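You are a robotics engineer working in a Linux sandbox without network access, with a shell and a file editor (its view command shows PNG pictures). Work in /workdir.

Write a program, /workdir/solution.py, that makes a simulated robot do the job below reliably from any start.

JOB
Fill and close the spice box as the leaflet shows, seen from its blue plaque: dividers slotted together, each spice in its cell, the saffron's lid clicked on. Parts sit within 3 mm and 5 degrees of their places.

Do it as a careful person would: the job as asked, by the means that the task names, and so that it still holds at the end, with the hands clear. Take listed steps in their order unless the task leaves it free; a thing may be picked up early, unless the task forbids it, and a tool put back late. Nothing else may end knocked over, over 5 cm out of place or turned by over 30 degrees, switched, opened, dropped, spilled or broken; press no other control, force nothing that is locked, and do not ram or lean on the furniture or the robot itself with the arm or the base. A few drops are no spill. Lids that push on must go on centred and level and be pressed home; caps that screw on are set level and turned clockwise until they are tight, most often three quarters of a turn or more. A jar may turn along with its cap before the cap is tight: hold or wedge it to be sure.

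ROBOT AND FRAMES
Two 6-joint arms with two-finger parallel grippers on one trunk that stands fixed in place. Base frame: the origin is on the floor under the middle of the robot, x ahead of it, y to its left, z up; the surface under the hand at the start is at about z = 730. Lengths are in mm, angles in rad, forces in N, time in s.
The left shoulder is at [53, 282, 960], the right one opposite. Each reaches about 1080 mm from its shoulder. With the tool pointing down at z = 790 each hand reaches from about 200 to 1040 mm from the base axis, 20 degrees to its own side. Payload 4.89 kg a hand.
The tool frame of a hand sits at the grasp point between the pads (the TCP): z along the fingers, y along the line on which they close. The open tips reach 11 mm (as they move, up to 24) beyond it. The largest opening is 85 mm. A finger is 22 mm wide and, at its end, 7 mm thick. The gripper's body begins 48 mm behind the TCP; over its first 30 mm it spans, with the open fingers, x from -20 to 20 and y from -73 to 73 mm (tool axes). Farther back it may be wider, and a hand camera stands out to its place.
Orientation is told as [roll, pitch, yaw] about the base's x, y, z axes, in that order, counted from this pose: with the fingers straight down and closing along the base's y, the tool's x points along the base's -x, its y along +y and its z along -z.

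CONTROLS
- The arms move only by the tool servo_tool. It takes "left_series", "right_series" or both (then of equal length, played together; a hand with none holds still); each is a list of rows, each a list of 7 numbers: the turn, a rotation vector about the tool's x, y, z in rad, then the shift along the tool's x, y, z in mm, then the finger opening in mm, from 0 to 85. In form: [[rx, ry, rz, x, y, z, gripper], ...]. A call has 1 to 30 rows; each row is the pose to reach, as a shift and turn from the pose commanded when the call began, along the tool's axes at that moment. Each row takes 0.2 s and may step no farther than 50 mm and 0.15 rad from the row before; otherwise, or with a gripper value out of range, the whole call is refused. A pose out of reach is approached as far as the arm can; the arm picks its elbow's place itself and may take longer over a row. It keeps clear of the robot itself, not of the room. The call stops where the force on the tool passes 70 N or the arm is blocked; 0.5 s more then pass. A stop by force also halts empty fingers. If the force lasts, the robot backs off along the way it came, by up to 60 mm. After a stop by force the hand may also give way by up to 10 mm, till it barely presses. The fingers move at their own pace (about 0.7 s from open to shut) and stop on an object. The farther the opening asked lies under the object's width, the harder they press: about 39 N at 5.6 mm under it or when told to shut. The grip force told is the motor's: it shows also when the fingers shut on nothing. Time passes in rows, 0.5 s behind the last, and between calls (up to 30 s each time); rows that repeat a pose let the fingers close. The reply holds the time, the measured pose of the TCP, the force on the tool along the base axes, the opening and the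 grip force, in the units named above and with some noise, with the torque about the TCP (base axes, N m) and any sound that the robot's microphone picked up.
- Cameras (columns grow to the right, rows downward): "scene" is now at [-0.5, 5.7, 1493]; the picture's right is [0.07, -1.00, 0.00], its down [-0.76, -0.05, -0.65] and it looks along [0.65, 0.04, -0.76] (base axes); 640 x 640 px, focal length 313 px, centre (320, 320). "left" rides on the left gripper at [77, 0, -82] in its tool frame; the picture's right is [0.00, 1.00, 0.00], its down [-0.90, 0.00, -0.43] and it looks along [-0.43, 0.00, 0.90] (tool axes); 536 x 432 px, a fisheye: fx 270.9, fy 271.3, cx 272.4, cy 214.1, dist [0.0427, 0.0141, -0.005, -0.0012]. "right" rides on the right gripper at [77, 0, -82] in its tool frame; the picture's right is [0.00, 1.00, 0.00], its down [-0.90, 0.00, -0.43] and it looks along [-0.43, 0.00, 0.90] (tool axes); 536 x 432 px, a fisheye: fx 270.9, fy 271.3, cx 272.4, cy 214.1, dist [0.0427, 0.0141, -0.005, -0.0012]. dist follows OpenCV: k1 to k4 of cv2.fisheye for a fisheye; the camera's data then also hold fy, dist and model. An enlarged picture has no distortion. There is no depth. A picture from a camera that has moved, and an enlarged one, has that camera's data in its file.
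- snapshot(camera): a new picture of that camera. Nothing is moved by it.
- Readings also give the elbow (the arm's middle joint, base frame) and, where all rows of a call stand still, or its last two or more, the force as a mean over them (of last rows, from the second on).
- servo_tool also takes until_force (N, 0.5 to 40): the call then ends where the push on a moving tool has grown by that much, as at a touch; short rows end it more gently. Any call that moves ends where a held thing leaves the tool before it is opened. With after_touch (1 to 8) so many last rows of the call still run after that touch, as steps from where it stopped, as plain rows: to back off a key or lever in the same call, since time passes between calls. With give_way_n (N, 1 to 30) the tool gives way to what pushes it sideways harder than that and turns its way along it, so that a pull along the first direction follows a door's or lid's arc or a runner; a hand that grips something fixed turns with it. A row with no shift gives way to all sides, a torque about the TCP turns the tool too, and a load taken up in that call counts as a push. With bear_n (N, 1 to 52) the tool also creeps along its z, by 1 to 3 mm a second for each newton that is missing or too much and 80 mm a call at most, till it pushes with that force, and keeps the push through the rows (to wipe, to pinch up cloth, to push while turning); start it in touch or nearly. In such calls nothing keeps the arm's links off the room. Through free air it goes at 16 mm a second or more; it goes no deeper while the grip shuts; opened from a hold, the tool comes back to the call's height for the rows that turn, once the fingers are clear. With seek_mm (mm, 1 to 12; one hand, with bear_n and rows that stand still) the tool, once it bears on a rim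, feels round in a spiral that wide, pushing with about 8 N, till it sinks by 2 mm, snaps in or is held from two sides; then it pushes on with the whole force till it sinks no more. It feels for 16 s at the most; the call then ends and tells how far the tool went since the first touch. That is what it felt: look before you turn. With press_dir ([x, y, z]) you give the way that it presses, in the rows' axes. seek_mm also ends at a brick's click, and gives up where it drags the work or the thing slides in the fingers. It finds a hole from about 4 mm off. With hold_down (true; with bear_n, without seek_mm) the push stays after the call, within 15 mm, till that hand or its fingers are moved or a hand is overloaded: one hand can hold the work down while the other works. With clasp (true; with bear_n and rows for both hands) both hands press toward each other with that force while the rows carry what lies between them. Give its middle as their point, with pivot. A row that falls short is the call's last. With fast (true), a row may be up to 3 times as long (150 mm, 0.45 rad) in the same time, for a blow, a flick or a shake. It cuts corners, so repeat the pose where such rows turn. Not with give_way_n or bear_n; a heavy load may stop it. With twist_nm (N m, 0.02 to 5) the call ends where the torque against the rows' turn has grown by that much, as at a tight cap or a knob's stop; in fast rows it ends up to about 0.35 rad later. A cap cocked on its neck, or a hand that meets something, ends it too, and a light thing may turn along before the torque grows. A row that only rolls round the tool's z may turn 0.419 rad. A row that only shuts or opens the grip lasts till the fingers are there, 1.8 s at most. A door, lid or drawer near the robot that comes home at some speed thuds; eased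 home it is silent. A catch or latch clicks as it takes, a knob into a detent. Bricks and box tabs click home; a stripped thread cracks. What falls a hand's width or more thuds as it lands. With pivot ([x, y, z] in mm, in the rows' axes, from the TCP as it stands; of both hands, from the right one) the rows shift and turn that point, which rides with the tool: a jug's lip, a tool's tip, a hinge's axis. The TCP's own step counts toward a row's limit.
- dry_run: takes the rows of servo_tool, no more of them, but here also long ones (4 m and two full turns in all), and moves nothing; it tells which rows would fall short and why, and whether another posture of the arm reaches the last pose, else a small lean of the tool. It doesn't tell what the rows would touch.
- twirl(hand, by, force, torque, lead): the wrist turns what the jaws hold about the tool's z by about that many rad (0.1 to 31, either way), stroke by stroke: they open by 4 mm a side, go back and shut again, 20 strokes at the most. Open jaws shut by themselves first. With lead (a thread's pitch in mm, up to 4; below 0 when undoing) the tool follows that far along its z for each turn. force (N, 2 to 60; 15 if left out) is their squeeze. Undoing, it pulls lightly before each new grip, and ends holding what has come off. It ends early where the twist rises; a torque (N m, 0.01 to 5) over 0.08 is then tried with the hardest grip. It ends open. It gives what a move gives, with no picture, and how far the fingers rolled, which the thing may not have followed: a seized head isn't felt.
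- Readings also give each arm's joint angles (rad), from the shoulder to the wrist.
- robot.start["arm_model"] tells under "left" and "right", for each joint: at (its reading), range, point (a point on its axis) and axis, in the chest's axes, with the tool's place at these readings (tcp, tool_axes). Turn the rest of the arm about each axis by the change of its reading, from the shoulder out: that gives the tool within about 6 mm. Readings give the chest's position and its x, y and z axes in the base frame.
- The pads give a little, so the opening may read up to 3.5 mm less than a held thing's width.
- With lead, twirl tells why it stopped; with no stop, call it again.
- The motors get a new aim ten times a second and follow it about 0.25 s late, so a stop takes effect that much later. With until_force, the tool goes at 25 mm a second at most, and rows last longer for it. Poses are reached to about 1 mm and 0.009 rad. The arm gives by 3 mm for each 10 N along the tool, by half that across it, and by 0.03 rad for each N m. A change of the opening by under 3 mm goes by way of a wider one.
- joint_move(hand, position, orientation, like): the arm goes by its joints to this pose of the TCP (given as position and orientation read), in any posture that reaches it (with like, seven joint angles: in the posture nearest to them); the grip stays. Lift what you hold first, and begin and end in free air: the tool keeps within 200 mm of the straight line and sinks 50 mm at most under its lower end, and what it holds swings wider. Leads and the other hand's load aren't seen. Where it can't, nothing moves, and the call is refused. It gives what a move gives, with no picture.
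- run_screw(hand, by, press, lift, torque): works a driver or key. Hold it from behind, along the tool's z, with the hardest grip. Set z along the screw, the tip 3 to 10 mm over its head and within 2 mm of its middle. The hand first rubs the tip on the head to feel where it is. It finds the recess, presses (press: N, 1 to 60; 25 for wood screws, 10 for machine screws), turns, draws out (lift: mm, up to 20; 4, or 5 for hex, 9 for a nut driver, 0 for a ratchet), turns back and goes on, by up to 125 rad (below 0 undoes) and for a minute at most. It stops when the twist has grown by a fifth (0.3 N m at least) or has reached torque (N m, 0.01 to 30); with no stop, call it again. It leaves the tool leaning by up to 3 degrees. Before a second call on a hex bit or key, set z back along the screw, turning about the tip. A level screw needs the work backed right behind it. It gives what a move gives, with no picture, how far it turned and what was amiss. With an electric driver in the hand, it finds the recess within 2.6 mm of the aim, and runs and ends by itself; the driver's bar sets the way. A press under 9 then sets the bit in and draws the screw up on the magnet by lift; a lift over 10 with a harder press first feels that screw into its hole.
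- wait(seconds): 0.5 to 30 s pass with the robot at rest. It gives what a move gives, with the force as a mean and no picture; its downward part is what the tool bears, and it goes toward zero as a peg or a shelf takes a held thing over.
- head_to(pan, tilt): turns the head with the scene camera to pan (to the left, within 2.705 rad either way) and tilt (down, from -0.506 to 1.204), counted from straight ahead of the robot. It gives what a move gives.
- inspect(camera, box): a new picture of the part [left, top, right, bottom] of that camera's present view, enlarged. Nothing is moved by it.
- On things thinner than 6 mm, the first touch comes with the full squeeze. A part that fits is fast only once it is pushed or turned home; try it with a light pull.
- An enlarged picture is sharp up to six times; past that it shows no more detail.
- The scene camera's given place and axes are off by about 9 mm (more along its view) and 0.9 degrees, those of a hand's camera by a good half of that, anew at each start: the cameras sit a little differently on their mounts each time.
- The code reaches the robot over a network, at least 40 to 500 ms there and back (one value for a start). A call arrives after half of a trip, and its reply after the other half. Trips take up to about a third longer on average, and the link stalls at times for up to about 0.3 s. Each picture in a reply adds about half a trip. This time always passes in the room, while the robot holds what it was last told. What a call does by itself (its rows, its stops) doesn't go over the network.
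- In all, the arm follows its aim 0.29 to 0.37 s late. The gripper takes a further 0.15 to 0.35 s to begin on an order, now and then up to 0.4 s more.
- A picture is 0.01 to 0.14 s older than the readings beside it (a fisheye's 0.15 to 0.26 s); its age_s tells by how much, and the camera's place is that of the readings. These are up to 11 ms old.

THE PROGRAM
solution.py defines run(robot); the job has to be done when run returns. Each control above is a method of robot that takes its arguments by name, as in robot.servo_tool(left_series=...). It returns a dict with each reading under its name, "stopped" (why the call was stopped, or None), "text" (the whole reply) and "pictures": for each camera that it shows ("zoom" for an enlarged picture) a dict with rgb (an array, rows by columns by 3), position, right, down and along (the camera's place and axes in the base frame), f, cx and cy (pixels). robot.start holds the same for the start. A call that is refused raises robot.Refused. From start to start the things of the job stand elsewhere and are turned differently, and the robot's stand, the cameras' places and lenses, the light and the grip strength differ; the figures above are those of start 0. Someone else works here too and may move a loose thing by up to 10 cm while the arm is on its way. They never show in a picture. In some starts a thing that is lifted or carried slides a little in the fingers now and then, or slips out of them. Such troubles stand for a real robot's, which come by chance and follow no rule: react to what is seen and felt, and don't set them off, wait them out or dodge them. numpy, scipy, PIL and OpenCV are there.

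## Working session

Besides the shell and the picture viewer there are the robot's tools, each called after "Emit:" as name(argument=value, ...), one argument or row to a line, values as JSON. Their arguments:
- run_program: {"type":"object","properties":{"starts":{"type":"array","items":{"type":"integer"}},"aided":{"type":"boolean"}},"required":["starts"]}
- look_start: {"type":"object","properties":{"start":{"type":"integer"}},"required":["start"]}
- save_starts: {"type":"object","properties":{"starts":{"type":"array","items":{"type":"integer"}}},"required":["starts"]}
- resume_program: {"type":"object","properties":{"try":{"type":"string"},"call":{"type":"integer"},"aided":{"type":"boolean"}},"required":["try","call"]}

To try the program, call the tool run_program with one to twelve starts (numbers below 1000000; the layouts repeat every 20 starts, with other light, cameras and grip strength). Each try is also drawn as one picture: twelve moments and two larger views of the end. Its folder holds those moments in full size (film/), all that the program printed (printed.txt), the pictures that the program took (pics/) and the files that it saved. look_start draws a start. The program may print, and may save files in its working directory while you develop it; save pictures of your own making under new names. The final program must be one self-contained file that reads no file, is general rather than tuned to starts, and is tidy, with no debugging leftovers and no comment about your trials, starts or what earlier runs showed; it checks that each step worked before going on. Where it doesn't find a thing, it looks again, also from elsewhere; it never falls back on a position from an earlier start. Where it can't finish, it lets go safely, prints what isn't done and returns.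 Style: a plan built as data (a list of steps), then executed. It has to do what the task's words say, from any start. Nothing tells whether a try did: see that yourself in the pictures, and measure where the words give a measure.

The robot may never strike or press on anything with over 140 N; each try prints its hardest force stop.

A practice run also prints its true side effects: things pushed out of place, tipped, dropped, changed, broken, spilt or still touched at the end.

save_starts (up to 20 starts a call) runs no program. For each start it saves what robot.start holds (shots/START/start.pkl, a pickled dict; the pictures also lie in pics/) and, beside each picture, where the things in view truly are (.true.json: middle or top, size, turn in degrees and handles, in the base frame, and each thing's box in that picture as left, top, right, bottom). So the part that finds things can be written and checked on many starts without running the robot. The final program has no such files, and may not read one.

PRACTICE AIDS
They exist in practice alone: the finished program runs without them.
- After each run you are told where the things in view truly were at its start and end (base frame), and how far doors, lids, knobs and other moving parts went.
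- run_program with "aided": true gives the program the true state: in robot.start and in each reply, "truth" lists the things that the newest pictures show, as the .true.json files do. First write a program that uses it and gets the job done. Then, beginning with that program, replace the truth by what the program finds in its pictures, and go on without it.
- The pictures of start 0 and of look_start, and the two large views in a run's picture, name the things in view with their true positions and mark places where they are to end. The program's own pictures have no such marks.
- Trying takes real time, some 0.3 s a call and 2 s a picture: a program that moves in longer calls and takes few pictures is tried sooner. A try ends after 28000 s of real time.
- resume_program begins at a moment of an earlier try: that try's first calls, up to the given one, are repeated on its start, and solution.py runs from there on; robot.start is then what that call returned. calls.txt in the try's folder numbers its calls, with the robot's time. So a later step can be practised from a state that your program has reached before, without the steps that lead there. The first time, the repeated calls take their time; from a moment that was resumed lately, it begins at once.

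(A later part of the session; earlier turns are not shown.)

```bash
cd /workdir; mkdir -p src; cat > src/a_head.py <<'EOF'
"""Fill and close the masala box with two arms, guided by the hand cameras and by touch.

Lengths are in mm, angles in rad, forces in N.  The left hand fits the dividers and the
box lid, the right hand the cups and the saffron's lid.  PLAN, at the end, lists the steps.
"""
import cv2
import numpy as np
from scipy.ndimage import gaussian_filter1d, map_coordinates, maximum_filter
from scipy.optimize import least_squares, linear_sum_assignment
from scipy.spatial.transform import Rotation

# ---------------------------------------------------------------- the parts

TABLE = 730.0
BOX_HALF, BOX_WALL = 99.3, TABLE + 30.7
LIP_HALF, BOX_TOP = 93.7, TABLE + 37.0
BOX_FLOOR = TABLE + 7.0
PLAQUE_HALF = 26.0
GROOVE, CELL = 29.4, 59.1
DIVIDER_HALF, DIVIDER_THICK, DIVIDER_HIGH = 89.4, 5.0, 30.0
RACK_TOP, RACK_PITCH = TABLE + 35.0, 30.0
CUP_RADIUS, CUP_RIM, CUP_HIGH = 24.3, 23.7, 46.0
CAP_RADIUS, CAP_HIGH = 27.0, 12.0
LID_HALF, LID_HIGH, KNOB_HIGH, KNOB_RADIUS = 99.3, 34.0, 62.0, 11.0

# ---------------------------------------------------------------- geometry

UP = np.array([0.0, 0.0, 1.0])
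TOOL_DOWN = np.diag([-1.0, 1.0, -1.0])
CAMERA_AT = np.array([77.0, 0.0, -82.0])
CAMERA_AXES = Rotation.from_matrix(
    np.array([[0, 1, 0], [-0.9022, 0, -0.4314], [-0.4314, 0, 0.9022]]).T).as_matrix()


def turn(vector):
    return Rotation.from_rotvec(vector).as_matrix()


def turn_vector(matrix):
    return Rotation.from_matrix(matrix).as_rotvec()


def tool_axes(yaw, pitch=0.0, roll=0.0):
    return Rotation.from_euler("xyz", [roll, pitch, yaw]).as_matrix() @ TOOL_DOWN


def heading(angle):
    return np.array([np.cos(angle), np.sin(angle), 0.0])


def wrap(angle, period=2 * np.pi):
    return (angle + period / 2) % period - period / 2


def at_height(place, z):
    return np.array([place[0], place[1], z])


def apart(a, b):
    return float(np.hypot(a[0] - b[0], a[1] - b[1]))


def unit(vectors):
    return vectors / np.maximum(np.linalg.norm(vectors, axis=-1, keepdims=True), 1e-9)


def ramp(value, zero, one):
    return np.clip((value - zero) / (one - zero), 0.0, 1.0)


def fingertip(opening):
    """How far the fingertips reach beyond the TCP."""
    return float(np.interp(opening, [0, 25, 50, 62, 72, 85], [24.2, 23.8, 21.0, 18.6, 15.8, 11.0]))


EOF
cat > src/b_view.py <<'EOF'
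# ---------------------------------------------------------------- pictures

class View:
    """A hand camera's picture with the poses of the tool and of the camera."""

    def __init__(self, picture, opening, mount):
        self.picture, self.opening = picture, opening
        self.rgb = picture["rgb"].astype(np.float32)
        given = np.stack([picture["right"], picture["down"], picture["along"]], 1)
        self.given_axes = Rotation.from_matrix(given).as_matrix()
        self.tool_axes = self.given_axes @ CAMERA_AXES.T
        self.set_mount(mount)
        pixels = self.rgb[::4, ::4].reshape(-1, 3)
        light = pixels.min(1)
        self.white = np.median(pixels[light >= np.percentile(light, 75)], 0) + 1.0

    def set_mount(self, mount):
        """mount: the camera's shift and turn on the hand, then the table's offset in height."""
        given_at = np.asarray(self.picture["position"], float) - mount[6] * UP
        self.tool_at = given_at - self.tool_axes @ CAMERA_AT
        self.at = given_at + self.given_axes @ mount[:3]
        self.axes = self.given_axes @ turn(mount[3:6])

    def project(self, points):
        lens = self.picture
        ray = (points - self.at) @ self.axes
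        if "dist" in lens:
            side = np.maximum(np.hypot(ray[..., 0], ray[..., 1]), 1e-9)
            angle = np.minimum(np.arctan2(side, ray[..., 2]), 1.5)
            scale = angle * np.polyval([*lens["dist"][::-1], 1.0], angle ** 2) / side
        else:
            scale = 1.0 / np.maximum(ray[..., 2], 1e-3)
        focal = np.array([lens["f"], lens.get("fy", lens["f"])])
        return ray[..., :2] * scale[..., None] * focal + [lens["cx"], lens["cy"]]

    def sees(self, points, margin=2.0):
        """Which points lie in the picture and are not behind the gripper."""
        pixel = self.project(points)
        rows, columns = self.rgb.shape[:2]
        seen = ((pixel > 3) & (pixel < [columns - 4, rows - 4])).all(-1)
        if "dist" in self.picture:
            seen &= np.linalg.norm(pixel - [columns / 2, rows / 2], axis=-1) < 285
        eye = (self.at - self.tool_at) @ self.tool_axes
        ray = (points - self.at) @ self.tool_axes
        for x in (13.0, 0.0, -13.0):
            share = (x - eye[0]) / np.minimum(ray[..., 0], -1e-6)
            side = np.abs(eye[1] + share * ray[..., 1]) - self.opening / 2
            back = fingertip(self.opening) - (eye[2] + share * ray[..., 2])
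            finger = (back > -margin) & (side > -margin) & (side < 9 + margin + 0.6 * back)
            seen &= ~((share < 1) & (finger | (back > 38)))
        return seen

    def colours(self, points):
        pixel = self.project(points).astype(np.float32).reshape(-1, points.shape[-2], 2)
        found = cv2.remap(self.rgb, pixel[..., 0], pixel[..., 1], cv2.INTER_LINEAR,
                          borderMode=cv2.BORDER_REPLICATE)
        return found.reshape(points.shape) / self.white


class Grid:
    """A level patch of points, onto which pictures are laid as seen from straight above."""

    def __init__(self, middle, half, z, step):
        half = np.broadcast_to(half, 2)
        xs, ys = (middle[k] + np.arange(-half[k], half[k] + step / 2, step) for k in (0, 1))
        self.points = np.stack([*np.meshgrid(xs, ys, indexing="ij"),
                                np.full((len(xs), len(ys)), z)], -1)
        self.step = step

    def blend(self, views, feature, margin=6.0):
        """The weighted mean of a feature over the views, and the sum of the weights."""
        total, weights = 0.0, 0.0
        for view in views:
            steep = -unit(self.points - view.at)[..., 2]
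            weight = (view.sees(self.points, margin) * steep ** 6).astype(np.float32)
            value = feature(view.colours(self.points))
            total = total + value * (weight if value.ndim == 2 else weight[..., None])
            weights = weights + weight
        safe = np.maximum(weights, 1e-6)
        return total / (safe if total.ndim == 2 else safe[..., None]), weights

    def kernel(self, reach, angle=0.0):
        """Coordinates along and across a heading, over a square that reaches so far."""
        steps = int(reach / self.step)
        x, y = np.mgrid[-steps:steps + 1, -steps:steps + 1] * self.step
        return x * np.cos(angle) + y * np.sin(angle), y * np.cos(angle) - x * np.sin(angle)

    def peaks(self, score, spacing, least, most):
        size = int(spacing / self.step) | 1
        found = np.argwhere((score == maximum_filter(score, size)) & (score > least))
        return sorted(map(tuple, found), key=lambda cell: -score[cell])[:most]


def average(image, mask):
    """The mean of an image under a mask laid on each of its cells."""
    kernel = mask.astype(np.float32) / np.abs(mask).sum()
    return cv2.filter2D(image.astype(np.float32), -1, kernel, borderType=cv2.BORDER_CONSTANT)


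def brightness(colour):
    return colour.mean(-1)


def warmth(colour):
    return (colour[..., 0] - colour[..., 2]) / (colour[..., 0] + colour[..., 2] + 0.1)


def dark_wood(colour):
    red = (colour[..., 0] + 0.05) / (colour[..., 1] + 0.05)
    return ramp(colour[..., 1], 0.62, 0.5) * ramp(red, 1.06, 1.16)


def blueness(colour):
    return ramp((colour[..., 2] - colour[..., 0]) / (colour[..., 2] + colour[..., 0] + 0.1), 0.12, 0.28)


def find_edges(view, points, along, outward, reach, feature, blur=0.7):
    """Seek the steepest rise of a feature across an outline, within reach (mm) of each point.

    Gives the pixels found, the outline's normals in the picture and the heights of the rises.
    """
    pixel = view.project(points)
    tangent = unit(view.project(points + along) - pixel)
    normal = tangent[:, ::-1] * [-1, 1]
    per_mm = ((view.project(points + outward) - pixel) * normal).sum(1)
    normal *= np.sign(per_mm)[:, None]
    scale = np.median(view.picture["f"] / np.linalg.norm(points - view.at, axis=1))
    reach = max(reach * scale, 1.5)
    offsets = np.arange(-reach - 4 * blur, reach + 4 * blur, 0.25)
    spots = (pixel[:, None, None] + offsets[:, None, None] * normal[:, None, None]
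             + np.array([-1.0, 0.0, 1.0])[:, None] * tangent[:, None, None])
    colour = np.stack([map_coordinates(view.rgb[..., k], [spots[..., 1], spots[..., 0]], order=1,
                                       mode="nearest") for k in range(3)], -1).mean(2) / view.white
    slope = gaussian_filter1d(feature(colour), 4 * blur, axis=1, order=1, mode="nearest") * 10 * blur
    best = np.where(np.abs(offsets) <= reach, slope, -np.inf).argmax(1)
    before, peak, after = (slope[np.arange(len(best)), best + k] for k in (-1, 0, 1))
    true_peak = (peak >= before) & (peak >= after)
    shift = offsets[best] + 0.125 * (before - after) / np.minimum(before - 2 * peak + after, -1e-9) * true_peak
    return pixel + shift[:, None] * normal, normal, peak * true_peak


def fit_outline(views, outline, start, passes, prior=None):
    """Fit the parameters of a model to edges in the pictures.

    outline(view, parameters) gives points, their tangents and their outward normals; passes lists
    (reach, feature, least rise).  Gives the parameters and, for each view, which points were
    in sight and which of them lie on an edge.
    """
    values = np.array(start, float)
    for reach, feature, least in passes:
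        found = []
        for view in views:
            points, along, outward = outline(view, values)
            pixel, normal, rise = find_edges(view, points, along, outward, reach, feature)
            seen = view.sees(points)
            found.append((pixel, normal, seen, seen & (rise > least)))

        def misses(trial):
            return [((view.project(outline(view, trial)[0]) - pixel) * normal).sum(1)
                    for view, (pixel, normal, _, _) in zip(views, found)]

        def residuals(trial):
            used = [miss[edge] for miss, (_, _, _, edge) in zip(misses(trial), found)]
            return np.concatenate(used + [prior(trial) if prior else 1e-3 * (trial - start)])

        values = least_squares(residuals, values, loss="cauchy", f_scale=0.4 * max(reach, 1.0),
                               x_scale="jac", max_nfev=25).x
    return values, [(seen, edge & (np.abs(miss) < 0.9))
                    for miss, (_, _, seen, edge) in zip(misses(values), found)]


EOF
cat > dev/lib.py <<'EOF'
import glob,pickle,numpy as np,cv2
def load(parts='abcd'):
    src=''.join(open(f).read() for f in sorted(glob.glob('/workdir/src/*.py')) if f.split('/')[-1][0] in parts)
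    return src
def thing(t,name): return [x for x in t if x['name']==name]
EOF
cat > dev/t_ortho.py <<'EOF'
import sys;sys.path.insert(0,'dev')
from lib import *
exec(load('ab'))
rows=[]
for s in map(int,sys.argv[1:]):
    t,p=pickle.load(open(glob.glob(f'runs/*_start{s}/survey.pkl')[0],'rb'))
    V=[View(q,85,np.zeros(7)) for q in p]
    g=Grid((650,220),(420,400),762,2)
    a,w=g.blend(V[:3],lambda c:c);b,_=g.blend(V[:3],dark_wood);c,_=g.blend(V[:3],warmth)
    m=V[1].sees(g.points,6)
    d=V[1].colours(g.points)*m[...,None]
    rows.append(np.hstack([a*200,np.dstack([b]*3)*255,np.dstack([c]*3)*600,d*200]))
cv2.imwrite('tmp/a.png',np.clip(np.vstack(rows),0,255).astype(np.uint8)[...,::-1])
EOF
python3 dev/t_ortho.py 21 26 28
```

```text
(no output)
```

View /workdir/tmp/a.png

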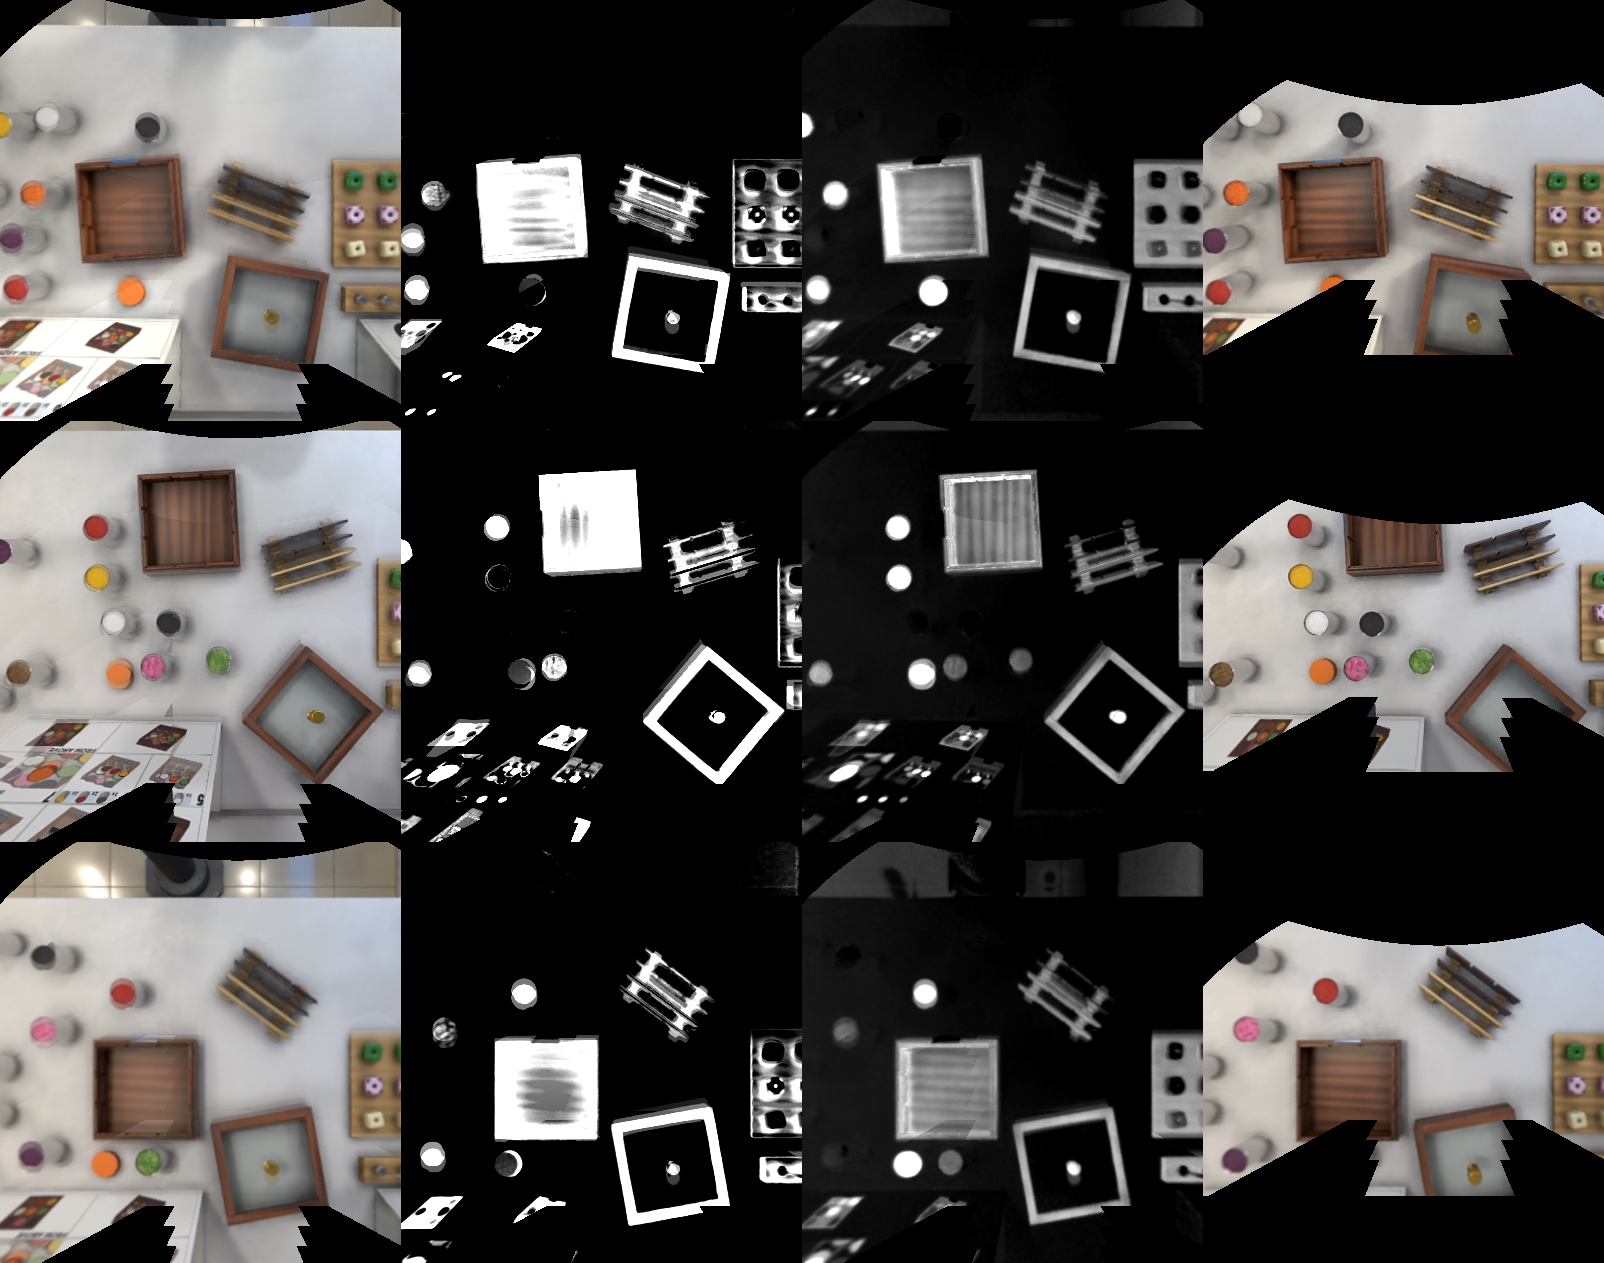

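```bash
cd /workdir; cat > dev/t_col.py <<'EOF'
import sys;sys.path.insert(0,'dev')
from lib import *
exec(load('ab'))
np.set_printoptions(suppress=True,linewidth=200,precision=2)
S={}
for f in sorted(glob.glob('runs/*/survey.pkl')):
    t,p=pickle.load(open(f,'rb'))
    V=[View(q,85,np.zeros(7)) for q in p]
    for x in t:
        n=x['name'];c=np.array(x['centre']);c[2]=x['foot_top_z'][1]
        a=np.linspace(0,6.28,40)
        if 'cup' in n: P=c+np.concatenate([r*np.stack([np.cos(a),np.sin(a),0*a],1) for r in(4,8,12)])
        elif n=='spice box':P=c+np.concatenate([r*np.stack([np.cos(a),np.sin(a),0*a],1) for r in(30,50,70)])
        elif n=='spice box lid':
            e=heading(np.radians(x['yaw']));m=np.cross(UP,e);c[2]=764;P=c+np.concatenate([92*u+np.linspace(-80,80,20)[:,None]*np.cross(UP,u) for u in(e,-e,m,-m)])
        else: continue
        for v in V:
            if v.sees(P,6).all() and -unit(c-v.at)[2]>0.75:
                col=v.colours(P);m=np.median(col,0);S.setdefault(n,[]).append([*m,np.log((m[0]+.05)/(m[1]+.05)),np.log((m[1]+.05)/(m[2]+.05)),np.log(m.mean()+.05),warmth(m),np.log(col.mean(1)).std()])
for n,a in S.items():
    a=np.array(a);print(f'{n:16}',len(a),'med',np.median(a,0),'\n      min',a.min(0)[3:],'max',a.max(0)[3:])
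EOF
python3 dev/t_col.py
```

```text
spice box        31 med [ 0.57  0.4   0.32  0.32  0.17 -0.73  0.24  0.27] 
      min [ 0.2   0.07 -1.12  0.16  0.16] max [ 0.37  0.23 -0.38  0.27  0.47]
turmeric cup     25 med [ 1.1   0.84  0.21  0.25  1.22 -0.27  0.63  0.02] 
      min [ 0.24  1.16 -0.46  0.61  0.01] max [ 0.27  1.37 -0.16  0.67  0.14]
chilli cup       25 med [ 0.81  0.28  0.24  0.94  0.13 -0.7   0.49  0.04] 
      min [ 0.9   0.1  -0.94  0.46  0.02] max [ 0.99  0.19 -0.54  0.52  0.14]
cumin cup        23 med [ 0.52  0.4   0.26  0.25  0.35 -0.81  0.29  0.08] 
      min [ 0.22  0.31 -1.07  0.26  0.05] max [ 0.27  0.4  -0.7   0.32  0.17]
cardamom cup     25 med [ 0.5   0.65  0.34 -0.25  0.59 -0.6   0.17  0.09] 
      min [-0.28  0.52 -0.79  0.15  0.07] max [-0.19  0.63 -0.43  0.19  0.13]
saffron cup      20 med [ 1.08  0.52  0.23  0.69  0.71 -0.41  0.6   0.04] 
      min [ 0.64  0.64 -0.65  0.57  0.02] max [ 0.72  0.81 -0.32  0.64  0.08]
salt cup         31 med [1.11 1.1  1.08 0.   0.   0.14 0.   0.02] 
      min [-0.02 -0.03 -0.05 -0.02  0.01] max [0.02 0.02 0.31 0.02 0.11]
nigella cup      29 med [ 0.27  0.27  0.28  0.01 -0.03 -1.12 -0.01  0.04] 
      min [-0.01 -0.06 -1.35 -0.04  0.03] max [ 0.02  0.01 -1.    0.02  0.09]
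rose petal cup   33 med [ 0.96  0.5   0.69  0.61 -0.28 -0.26  0.16  0.08] 
      min [ 0.56 -0.32 -0.52  0.12  0.05] max [ 0.63 -0.26 -0.11  0.17  0.11]
sumac cup        22 med [ 0.44  0.27  0.39  0.43 -0.33 -0.88  0.05  0.05] 
      min [ 0.4  -0.38 -1.06  0.03  0.03] max [ 0.46 -0.3  -0.8   0.07  0.14]
saffron cup lid  40 med [ 1.08  0.56  0.23  0.61  0.77 -0.4   0.6   0.01] 
      min [ 0.42  0.32 -0.65  0.35  0.  ] max [ 0.64  0.87 -0.13  0.64  0.16]
spice box lid    10 med [ 0.49  0.35  0.27  0.36  0.19 -0.87  0.27  0.13] 
      min [ 0.3   0.17 -0.93  0.23  0.08] max [ 0.39  0.24 -0.78  0.3   0.37]
```

```bash
cd /workdir; python3 - <<'EOF'
import re
s=open('src/b_view.py').read()
old=s[s.index('def dark_wood'):s.index('def blueness')]
s=s.replace(old,'''def shade(colour):
    """Red against green, green against blue and brightness, each as a logarithm."""
    logs = np.log(colour + 0.05)
    return np.stack([logs[..., 0] - logs[..., 1], logs[..., 1] - logs[..., 2],
                     np.log(brightness(colour) + 0.05)], -1)


def red_wood(colour):
    red, yellow, light = np.moveaxis(shade(colour), -1, 0)
    return ramp(red, 0.06, 0.16) * ramp(red - yellow, -0.04, 0.04) * ramp(light, -0.1, -0.3)


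def off_wood(colour):
    """Rises from wood to the table, whether that is lit or in shadow."""
    return np.clip(colour[..., 2], 0.3, 0.6) - np.clip(warmth(colour), 0.04, 0.2)


''')
open('src/b_view.py','w').write(s)
EOF
cat > src/c_find.py <<'EOF'
# ---------------------------------------------------------------- finding the parts

SPICE_SHADES = {
    "turmeric": (0.25, 1.22, -0.27), "chilli": (0.94, 0.13, -0.70), "cumin": (0.25, 0.35, -0.81),
    "cardamom": (-0.25, 0.59, -0.60), "saffron": (0.69, 0.71, -0.41), "salt": (0.0, 0.0, 0.14),
    "nigella": (0.01, -0.03, -1.12), "rose": (0.61, -0.28, -0.26), "sumac": (0.43, -0.33, -0.88),
}
CAP_SHADE = (0.61, 0.77, -0.40)
BOX_PROFILE = ((BOX_HALF, 0.3), (BOX_HALF, BOX_WALL - TABLE), (LIP_HALF, BOX_TOP - TABLE))
LID_PROFILE = ((LID_HALF, 0.3), (LID_HALF, LID_HIGH))
WOOD_PASSES = ((7.0, off_wood, 0.08), (3.0, off_wood, 0.08), (1.2, brightness, 0.06), (0.8, brightness, 0.06))


def square_outline(view, foot, axes, profile, gap=0.0):
    """The silhouette of a square, stepped part; gap leaves out the middle of the side at -x."""
    eye = (view.at - foot) @ axes
    spread = np.linspace(-88, 88, 36)
    points, along, outward = [], [], []
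    for side in range(4):
        normal, tangent = heading(side * np.pi / 2), heading((side + 1) * np.pi / 2)
        half, height = max(profile, key=lambda step: (step[0] - eye @ normal) / (eye[2] - step[1]))
        steps = spread[np.abs(spread) > gap] if side == 2 else spread
        points.append(half * normal + height * UP + steps[:, None] * tangent)
        along.append(np.tile(tangent, (len(steps), 1)))
        outward.append(np.tile(normal, (len(steps), 1)))
    points, along, outward = (np.concatenate(part) @ axes.T for part in (points, along, outward))
    return foot + points, along, outward


def box_outline(view, box):
    return square_outline(view, at_height(box, TABLE), turn(box[2] * UP), BOX_PROFILE, PLAQUE_HALF + 8)


def lid_outline(view, lid):
    return square_outline(view, at_height(lid, TABLE), turn(lid[2] * UP), LID_PROFILE)


def support(marks):
    """The share of an outline's visible points that lie on an edge."""
    return sum(edge.sum() for _, edge in marks) / max(sum(seen.sum() for seen, _ in marks), 1)


def find_square(views, middle, half, is_lid):
    """Roughly where the box or its lid is, as x, y and yaw (of any of its sides); else None."""
    grid = Grid(middle, np.add(half, 140), BOX_WALL, 3.0)
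    wood, weight = grid.blend(views, red_wood)
    seen = weight > 0.003
    best, best_yaw = np.full(wood.shape, -1.0), np.zeros(wood.shape)
    for yaw in np.radians(np.arange(0, 90, 3)):
        ring = np.maximum(*np.abs(grid.kernel(160, yaw)))
        rim, around, inside = (
            average(wood * seen, mask) / np.maximum(average(seen, mask), 0.55)
            for mask in ((ring > 86) & (ring < 99), (ring > 104) & (ring < 116), (ring > 30) & (ring < 70)))
        score = rim - 0.7 * around - (ramp(inside, 0.1, 0.4) if is_lid else ramp(inside, 0.25, 0.05))
        best_yaw[score > best] = yaw
        best = np.maximum(best, score)
    for cell in grid.peaks(best, 100, 0.45, 1):
        return np.array([*grid.points[cell][:2], best_yaw[cell]])
    return None


def face_plaque(views, box):
    """The box with its yaw set to the gaze of someone in front of the plaque; None if unclear."""
    blue = []
    for quarter in range(4):
        ahead, left = heading(box[2] + quarter * np.pi / 2), heading(box[2] + (quarter + 1) * np.pi / 2)
        depth, side = np.meshgrid(np.arange(88.0, 112.0), np.arange(-20.0, 21.0, 4), indexing="ij")
        points = at_height(box, BOX_WALL) - depth[..., None] * ahead + side[..., None] * left
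        blue.append(sum((blueness(view.colours(points)) * view.sees(points)).mean(1).sum() for view in views))
    second, first = np.argsort(blue)[-2:]
    if blue[first] < 1.5 or blue[second] > 0.4 * blue[first]:
        return None
    return np.array([box[0], box[1], wrap(box[2] + first * np.pi / 2)])


def pale_wood(colour):
    red, yellow, light = np.moveaxis(shade(colour), -1, 0)
    return ramp(yellow, 0.08, 0.2) * ramp(red - yellow, 0.1, 0.0) * ramp(light, -0.85, -0.45)


def darkness(colour):
    return ramp(brightness(colour), 0.62, 0.3)


def find_rack(views, middle, half):
    """Roughly where the full rack is: x, y and the heading from its dark to its pale dividers."""
    grid = Grid(middle, np.add(half, 120), RACK_TOP, 2.0)
    pale, dark, filled = (grid.blend(views, feature)[0] for feature in (
        pale_wood, darkness, lambda colour: np.maximum(darkness(colour), ramp(warmth(colour), 0.05, 0.12))))
    best, best_yaw = np.full(pale.shape, -1.0), np.zeros(pale.shape)
    for yaw in np.radians(np.arange(0, 180, 3)):
        across, along = grid.kernel(130, yaw)
        bar = np.abs(along) < DIVIDER_HALF
        ends = (np.abs(np.abs(along) - DIVIDER_HALF - 14) < 6) & (np.abs(across) < 50)
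        clutter = average(filled, ends)
        for way in (1, -1):
            def near(slots, way=way, across=across, bar=bar):
                return bar & (np.min([np.abs(way * across - RACK_PITCH * k) for k in slots], 0) < 3.5)
            ridges = average(pale, near((0.5, 1.5)) * 3.0 - near((0.0, 1.0, 2.0)) * 2.0) * 2
            score = np.minimum(ridges, 0.5) + 0.5 * average(dark, near((-0.5, -1.5))) - 0.5 * clutter
            best_yaw[score > best] = yaw + (way < 0) * np.pi
            best = np.maximum(best, score)
    for cell in grid.peaks(best, 100, 0.3, 1):
        return np.array([*grid.points[cell][:2], wrap(best_yaw[cell])]), best[cell], best
    return None


def roundness(views, grid, radius):
    """For each cell, how well the pictures show a circle of this radius around it (up to 1)."""
    x, y = grid.kernel(radius + 4)
    ring = np.exp(-0.5 * ((np.hypot(x, y) - radius) / 1.3) ** 2)
    angle = 2 * np.arctan2(y, x)
    total, weights = 0.0, 1e-3
    for view in views:
        seen = view.sees(grid.points, 4.0)
        image = cv2.GaussianBlur(np.sqrt(view.colours(grid.points)).astype(np.float32), (0, 0), 0.7)
        down, right = (np.gradient(image, grid.step, axis=k) for k in (0, 1))
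        xx, yy, xy = (cv2.GaussianBlur((a * b).sum(-1), (0, 0), 0.8)
                      for a, b in ((down, down), (right, right), (down, right)))
        energy = (xx + yy + 0.018 ** 2) / np.maximum(seen, 1e-6)
        score = (average((xx - yy) / energy, ring * np.cos(angle))
                 + average(2 * xy / energy, ring * np.sin(angle))) * 2 / np.pi
        weight = (average(seen, ring) > 0.97) * unit(grid.points - view.at)[..., 2] ** 4
        total, weights = total + score * weight, weights + weight
    return total / weights


def disc_shade(views, place):
    """The shade of the disc at a place, from the view that looks most steeply on it."""
    points = Grid(place, 11, place[2], 2.0).points
    clear = [view for view in views if view.sees(points).all()]
    if not clear:
        return np.full(3, 9.0)
    view = min(clear, key=lambda view: unit(place - view.at)[2])
    return shade(np.median(view.colours(points).reshape(-1, 3), 0))


def shade_gap(seen, wanted):
    return float(np.linalg.norm(np.subtract(seen, wanted) * [1.0, 1.0, 0.45]))


def find_discs(views, middle, half, z, radius, least=0.3):
    """Round things at one height: a list of (place, shade, roundness), the roundest first."""
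    grid = Grid(middle, np.add(half, radius + 6), z, 1.25)
    score = roundness(views, grid, radius)
    return [(grid.points[cell], disc_shade(views, grid.points[cell]), score[cell])
            for cell in grid.peaks(score, 60, least, 30)]


EOF
cat > dev/t_coarse.py <<'EOF'
import sys,time;sys.path.insert(0,'dev')
from lib import *
exec(load('abc'))
np.set_printoptions(suppress=True,linewidth=200,precision=1)
for f in sorted(glob.glob('runs/*/survey.pkl')):
    t,p=pickle.load(open(f,'rb'));t0=time.time()
    V=[View(q,85,np.zeros(7)) for q in p]
    def e(x,tr,off,per):
        return None if x is None else np.r_[x[:2]-tr['centre'][:2],np.degrees(wrap(x[2]-np.radians(tr['yaw']+off),per))]
    b=find_square(V[:3],(620,90),(250,200),False);b2=face_plaque(V[:3],b) if b is not None else None
    l=find_square(V[:3],(820,330),(200,200),True)
    r=find_rack(V[:3],(570,340),(220,200))
    d=[x for x in t if 'divider' in x['name']];rc={'centre':np.mean([x['centre'] for x in d],0),'yaw':d[0]['yaw']}
    g=Grid((570,340),(340,320),RACK_TOP,2.0);far=np.linalg.norm(g.points[...,:2]-r[0][:2],axis=-1)>15
    print(f[5:16],'box',e(b,thing(t,'spice box')[0],90,np.pi/2),e(b2,thing(t,'spice box')[0],90,2*np.pi),'lid',e(l,thing(t,'spice box lid')[0],0,np.pi/2),'rack',e(r[0],rc,90,2*np.pi),round(r[1],2),round(r[2][far].max(),2),round(time.time()-t0,1))
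    for z,rad,key in((776,CUP_RIM,' cup'),(742,CAP_RADIUS,'cup lid')):
        ds=find_discs(V[3:],(630,-85),(400,390),z,rad,0.2);out=[]
        for pl,sh,sc in ds:
            m=[x for x in t if x['name'].endswith(key) and apart(x['centre'],pl)<12]
            gaps={k:shade_gap(sh,v) for k,v in (SPICE_SHADES if z>750 else {'cap':CAP_SHADE}).items()};k=min(gaps,key=gaps.get)
            if m or gaps[k]<0.25:out.append(f"{'' if m else 'X'}{k[:4]}:{sc:.2f}/{gaps[k]:.2f}")
        print('    ',' '.join(out))
EOF
python3 dev/t_coarse.py
```

```text
007_start21 box [-8.  3. -1.] [-8.  3. -1.] lid [-6.  5.  1.] rack [-5.2  2.2 -1. ] 0.96 0.86 8.4
     nige:0.89/0.04 Xsaff:0.88/0.17 turm:0.87/0.04 cumi:0.85/0.02 chil:0.85/0.04 suma:0.79/0.05 card:0.78/0.03 Xsaff:0.78/0.06 rose:0.77/0.05 saff:0.74/0.03 salt:0.70/0.06 Xcumi:0.53/0.17 Xsalt:0.39/0.13 Xnige:0.35/0.16 Xsalt:0.32/0.20 Xsalt:0.31/0.18 Xsalt:0.29/0.03 Xsalt:0.29/0.01 Xsalt:0.29/0.10 Xsalt:0.28/0.03 Xsalt:0.27/0.02 Xnige:0.27/0.09 Xcumi:0.26/0.18 Xcumi:0.26/0.23 Xsalt:0.26/0.22
     cap:0.89/0.08 Xcap:0.67/0.10 Xcap:0.46/0.10
007_start22 box [-6. -3. -1.] [-6. -3. -1.] lid [-2.  1.  0.] rack [-4.5 -0.5  1. ] 0.94 0.85 7.4
     suma:0.94/0.04 nige:0.89/0.00 Xsaff:0.87/0.13 turm:0.86/0.01 saff:0.84/0.08 chil:0.82/0.04 cumi:0.82/0.05 salt:0.78/0.02 rose:0.74/0.06 card:0.65/0.06 Xcumi:0.55/0.17 Xnige:0.36/0.24 Xsalt:0.34/0.07 Xsalt:0.33/0.17 Xsalt:0.33/0.21 Xnige:0.32/0.14 Xsalt:0.32/0.06 Xsalt:0.31/0.19 Xsalt:0.30/0.17 Xsalt:0.30/0.23 Xsalt:0.30/0.20 Xsalt:0.29/0.16 Xcumi:0.28/0.25 Xsalt:0.28/0.20 Xsalt:0.27/0.05 Xsalt:0.27/0.08 Xsalt:0.27/0.21 Xsalt:0.26/0.23
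     cap:0.87/0.08 Xcap:0.81/0.14
007_start23 box [  4. -17.   2.] [  4. -17.   2.] lid [ 1. -8.  1.] rack [ 4.  -4.5 -0. ] 0.92 0.85 8.3
     cumi:0.92/0.04 nige:0.92/0.02 saff:0.90/0.03 turm:0.89/0.09 suma:0.89/0.03 chil:0.83/0.05 card:0.77/0.03 salt:0.75/0.02 rose:0.71/0.02 Xsaff:0.55/0.12 Xcumi:0.45/0.10 Xcumi:0.44/0.22 Xsaff:0.44/0.12 Xsalt:0.38/0.20 Xcumi:0.37/0.19 Xsalt:0.36/0.06 Xsalt:0.36/0.12 Xnige:0.33/0.17 Xsalt:0.31/0.12 Xnige:0.31/0.21 Xsalt:0.30/0.06 Xsalt:0.30/0.18 Xsalt:0.30/0.13 Xsalt:0.28/0.06
     cap:0.85/0.04 Xcap:0.50/0.11 Xcap:0.39/0.16
007_start24 box [ 4. -1. -2.] [ 4. -1. -2.] lid [ 4. -1.  1.] rack [ 5.2 -3.2 -1. ] 0.92 0.85 7.9
     Xsaff:0.90/0.09 saff:0.90/0.07 cumi:0.86/0.11 card:0.82/0.04 nige:0.81/0.03 suma:0.81/0.05 chil:0.75/0.06 salt:0.75/0.04 turm:0.72/0.06 rose:0.66/0.03 Xsaff:0.48/0.08 Xcumi:0.46/0.25 Xcumi:0.42/0.11 Xcumi:0.40/0.21 Xsalt:0.40/0.05 Xsalt:0.39/0.08 Xcumi:0.39/0.22 Xsalt:0.35/0.09 Xsalt:0.34/0.22 Xsalt:0.30/0.09 Xsalt:0.29/0.08
     cap:0.84/0.03 Xcap:0.61/0.10 Xcap:0.37/0.13
007_start25 box [-6. 10.  1.] [-6. 10.  1.] lid [-4.  4. -1.] rack [-2.5  3.5  0. ] 0.92 0.84 7.2
     nige:0.94/0.04 suma:0.91/0.05 Xsaff:0.89/0.11 cumi:0.87/0.05 chil:0.87/0.04 turm:0.86/0.02 salt:0.76/0.01 card:0.74/0.03 rose:0.65/0.05 Xcumi:0.53/0.23 Xsalt:0.41/0.08 Xnige:0.34/0.23 Xsalt:0.29/0.14 Xnige:0.29/0.16 Xsalt:0.28/0.13 Xsalt:0.28/0.08 Xsalt:0.28/0.04 Xcumi:0.27/0.23 Xsalt:0.26/0.17 Xcumi:0.25/0.19 Xsalt:0.25/0.06 Xsalt:0.25/0.03 Xsalt:0.24/0.16 Xsalt:0.24/0.14 Xsalt:0.24/0.17 Xsalt:0.23/0.03 Xsalt:0.23/0.21
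     cap:0.87/0.02
007_start26 box [0. 8. 0.] None lid [-3.  6.  1.] rack [0.2 3.8 1. ] 0.91 0.84 7.4
     nige:0.83/0.02 card:0.82/0.04 suma:0.79/0.04 cumi:0.79/0.02 saff:0.75/0.02 turm:0.73/0.02 chil:0.72/0.05 rose:0.66/0.05 salt:0.66/0.08 Xsaff:0.64/0.10 Xsaff:0.56/0.13 Xcumi:0.49/0.12 Xsalt:0.42/0.10 Xcumi:0.40/0.11 Xsalt:0.31/0.05 Xsalt:0.31/0.11 Xsalt:0.30/0.07 Xnige:0.29/0.23 Xsalt:0.29/0.11 Xsalt:0.28/0.11 Xsalt:0.27/0.22 Xsalt:0.27/0.07
     cap:0.84/0.01 Xcap:0.67/0.11 Xcap:0.52/0.17
007_start27 box [-4.  9.  2.] [-4.  9.  2.] lid [-3.  9. -0.] rack [-3.8 12.   2. ] 0.92 0.8 7.6
     nige:0.95/0.04 suma:0.90/0.04 Xsaff:0.89/0.12 turm:0.88/0.03 saff:0.86/0.03 chil:0.85/0.02 card:0.83/0.03 rose:0.66/0.03 cumi:0.65/0.04 salt:0.61/0.08 Xsaff:0.59/0.13 Xcumi:0.48/0.17 Xsalt:0.39/0.19 Xnige:0.39/0.14 Xcumi:0.34/0.24 Xsalt:0.33/0.07 Xsalt:0.32/0.08 Xnige:0.28/0.09 Xsalt:0.28/0.05 Xsalt:0.27/0.06 Xsalt:0.25/0.15 Xsalt:0.25/0.22 Xsalt:0.25/0.06 Xcumi:0.25/0.18 Xsalt:0.24/0.05
     cap:0.90/0.02 Xcap:0.57/0.12 Xcap:0.50/0.18
007_start28 box [  6. -13.   0.] [  6. -13.   0.] lid [ 6. -4.  2.] rack [ 4. -7.  1.] 0.95 0.86 6.6
     saff:0.88/0.04 cumi:0.84/0.03 suma:0.81/0.07 chil:0.79/0.03 turm:0.78/0.05 Xsaff:0.76/0.12 nige:0.75/0.05 card:0.73/0.04 salt:0.58/0.07 rose:0.55/0.05 Xcumi:0.51/0.20 Xsalt:0.38/0.03 Xnige:0.36/0.23 Xcumi:0.34/0.23 Xsalt:0.31/0.09 Xcumi:0.31/0.22 Xsalt:0.30/0.18 Xsalt:0.30/0.19 Xsalt:0.28/0.24 Xsalt:0.28/0.05 Xsalt:0.27/0.09 Xsalt:0.27/0.19 Xsalt:0.26/0.07 Xsalt:0.26/0.18 Xsalt:0.25/0.18 Xsalt:0.25/0.21 Xsalt:0.25/0.17 Xsalt:0.25/0.17
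     cap:0.85/0.07 Xcap:0.82/0.09
007_start29 box [-2.  0. -0.] None lid [ 0. -1.  1.] rack [-1.  -2.8  1. ] 0.91 0.83 7.7
     nige:0.92/0.04 turm:0.89/0.03 suma:0.84/0.06 chil:0.83/0.05 saff:0.80/0.04 cumi:0.79/0.05 card:0.79/0.06 salt:0.72/0.05 Xsaff:0.67/0.13 rose:0.64/0.07 Xsaff:0.60/0.16 Xcumi:0.54/0.24 Xsalt:0.41/0.20 Xcumi:0.38/0.18 Xsalt:0.36/0.15 Xcumi:0.33/0.20 Xcumi:0.27/0.23 Xcumi:0.27/0.20 Xsalt:0.27/0.08 Xsalt:0.26/0.14 Xsalt:0.25/0.08 Xsalt:0.25/0.08 Xsalt:0.25/0.07 Xsalt:0.24/0.08 Xsalt:0.24/0.05 Xcumi:0.24/0.20
     cap:0.85/0.05 Xcap:0.58/0.20 Xcap:0.52/0.12
007_start30 box [ 9. -5. -2.] None lid [11. -6. -1.] rack [12.  -6.8  0. ] 0.94 0.88 8.1
     nige:0.93/0.04 suma:0.92/0.03 chil:0.90/0.06 turm:0.86/0.09 cumi:0.86/0.03 saff:0.85/0.06 card:0.81/0.05 salt:0.78/0.03 rose:0.71/0.05 Xsaff:0.63/0.12 Xsaff:0.52/0.12 Xcumi:0.46/0.17 Xsalt:0.45/0.15 Xcumi:0.42/0.24 Xcumi:0.39/0.23 Xsalt:0.36/0.14 Xnige:0.35/0.14 Xsalt:0.34/0.14 Xcumi:0.31/0.23 Xnige:0.30/0.16 Xsalt:0.30/0.11 Xsalt:0.28/0.21 Xsalt:0.27/0.07 Xsalt:0.27/0.08 Xsalt:0.26/0.03 Xsalt:0.26/0.07 Xsalt:0.25/0.19
     cap:0.87/0.04 Xcap:0.80/0.10 Xcap:0.55/0.17
007_start31 box [ 0. 11.  0.] [ 0. 11. -0.] lid [-2.  3. -1.] rack [ 4.2 10.   1. ] 0.85 0.79 8.5
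     chil:0.92/0.08 turm:0.91/0.10 cumi:0.87/0.02 nige:0.85/0.08 saff:0.83/0.04 suma:0.82/0.07 rose:0.81/0.02 card:0.79/0.05 salt:0.75/0.05 Xsaff:0.53/0.13 Xsaff:0.49/0.12 Xcumi:0.45/0.20 Xcumi:0.42/0.18 Xcumi:0.39/0.22 Xcumi:0.37/0.25 Xsalt:0.37/0.08 Xsalt:0.34/0.08 Xsalt:0.34/0.13 Xsalt:0.32/0.15 Xsalt:0.28/0.08 Xsalt:0.27/0.08
     cap:0.84/0.08 Xcap:0.46/0.11 Xcap:0.31/0.18
007_start32 box [-3.  6. -1.] [-3.  6. -1.] lid [-2.  6.  1.] rack [-0.2  5.   2. ] 0.9 0.86 8.0
     turm:0.85/0.08 nige:0.81/0.04 cumi:0.81/0.02 saff:0.78/0.03 salt:0.73/0.04 suma:0.73/0.08 chil:0.73/0.12 card:0.70/0.03 Xsaff:0.65/0.09 rose:0.55/0.12 Xcumi:0.44/0.06 Xcumi:0.40/0.23 Xsalt:0.35/0.18 Xsalt:0.35/0.16 Xnige:0.34/0.12 Xsalt:0.32/0.09 Xsalt:0.27/0.16 Xcumi:0.27/0.19 Xsalt:0.27/0.10 Xnige:0.27/0.03 Xsalt:0.27/0.11 Xsalt:0.26/0.04 Xsalt:0.26/0.09 Xsalt:0.25/0.14
     cap:0.85/0.02 Xcap:0.49/0.10
```

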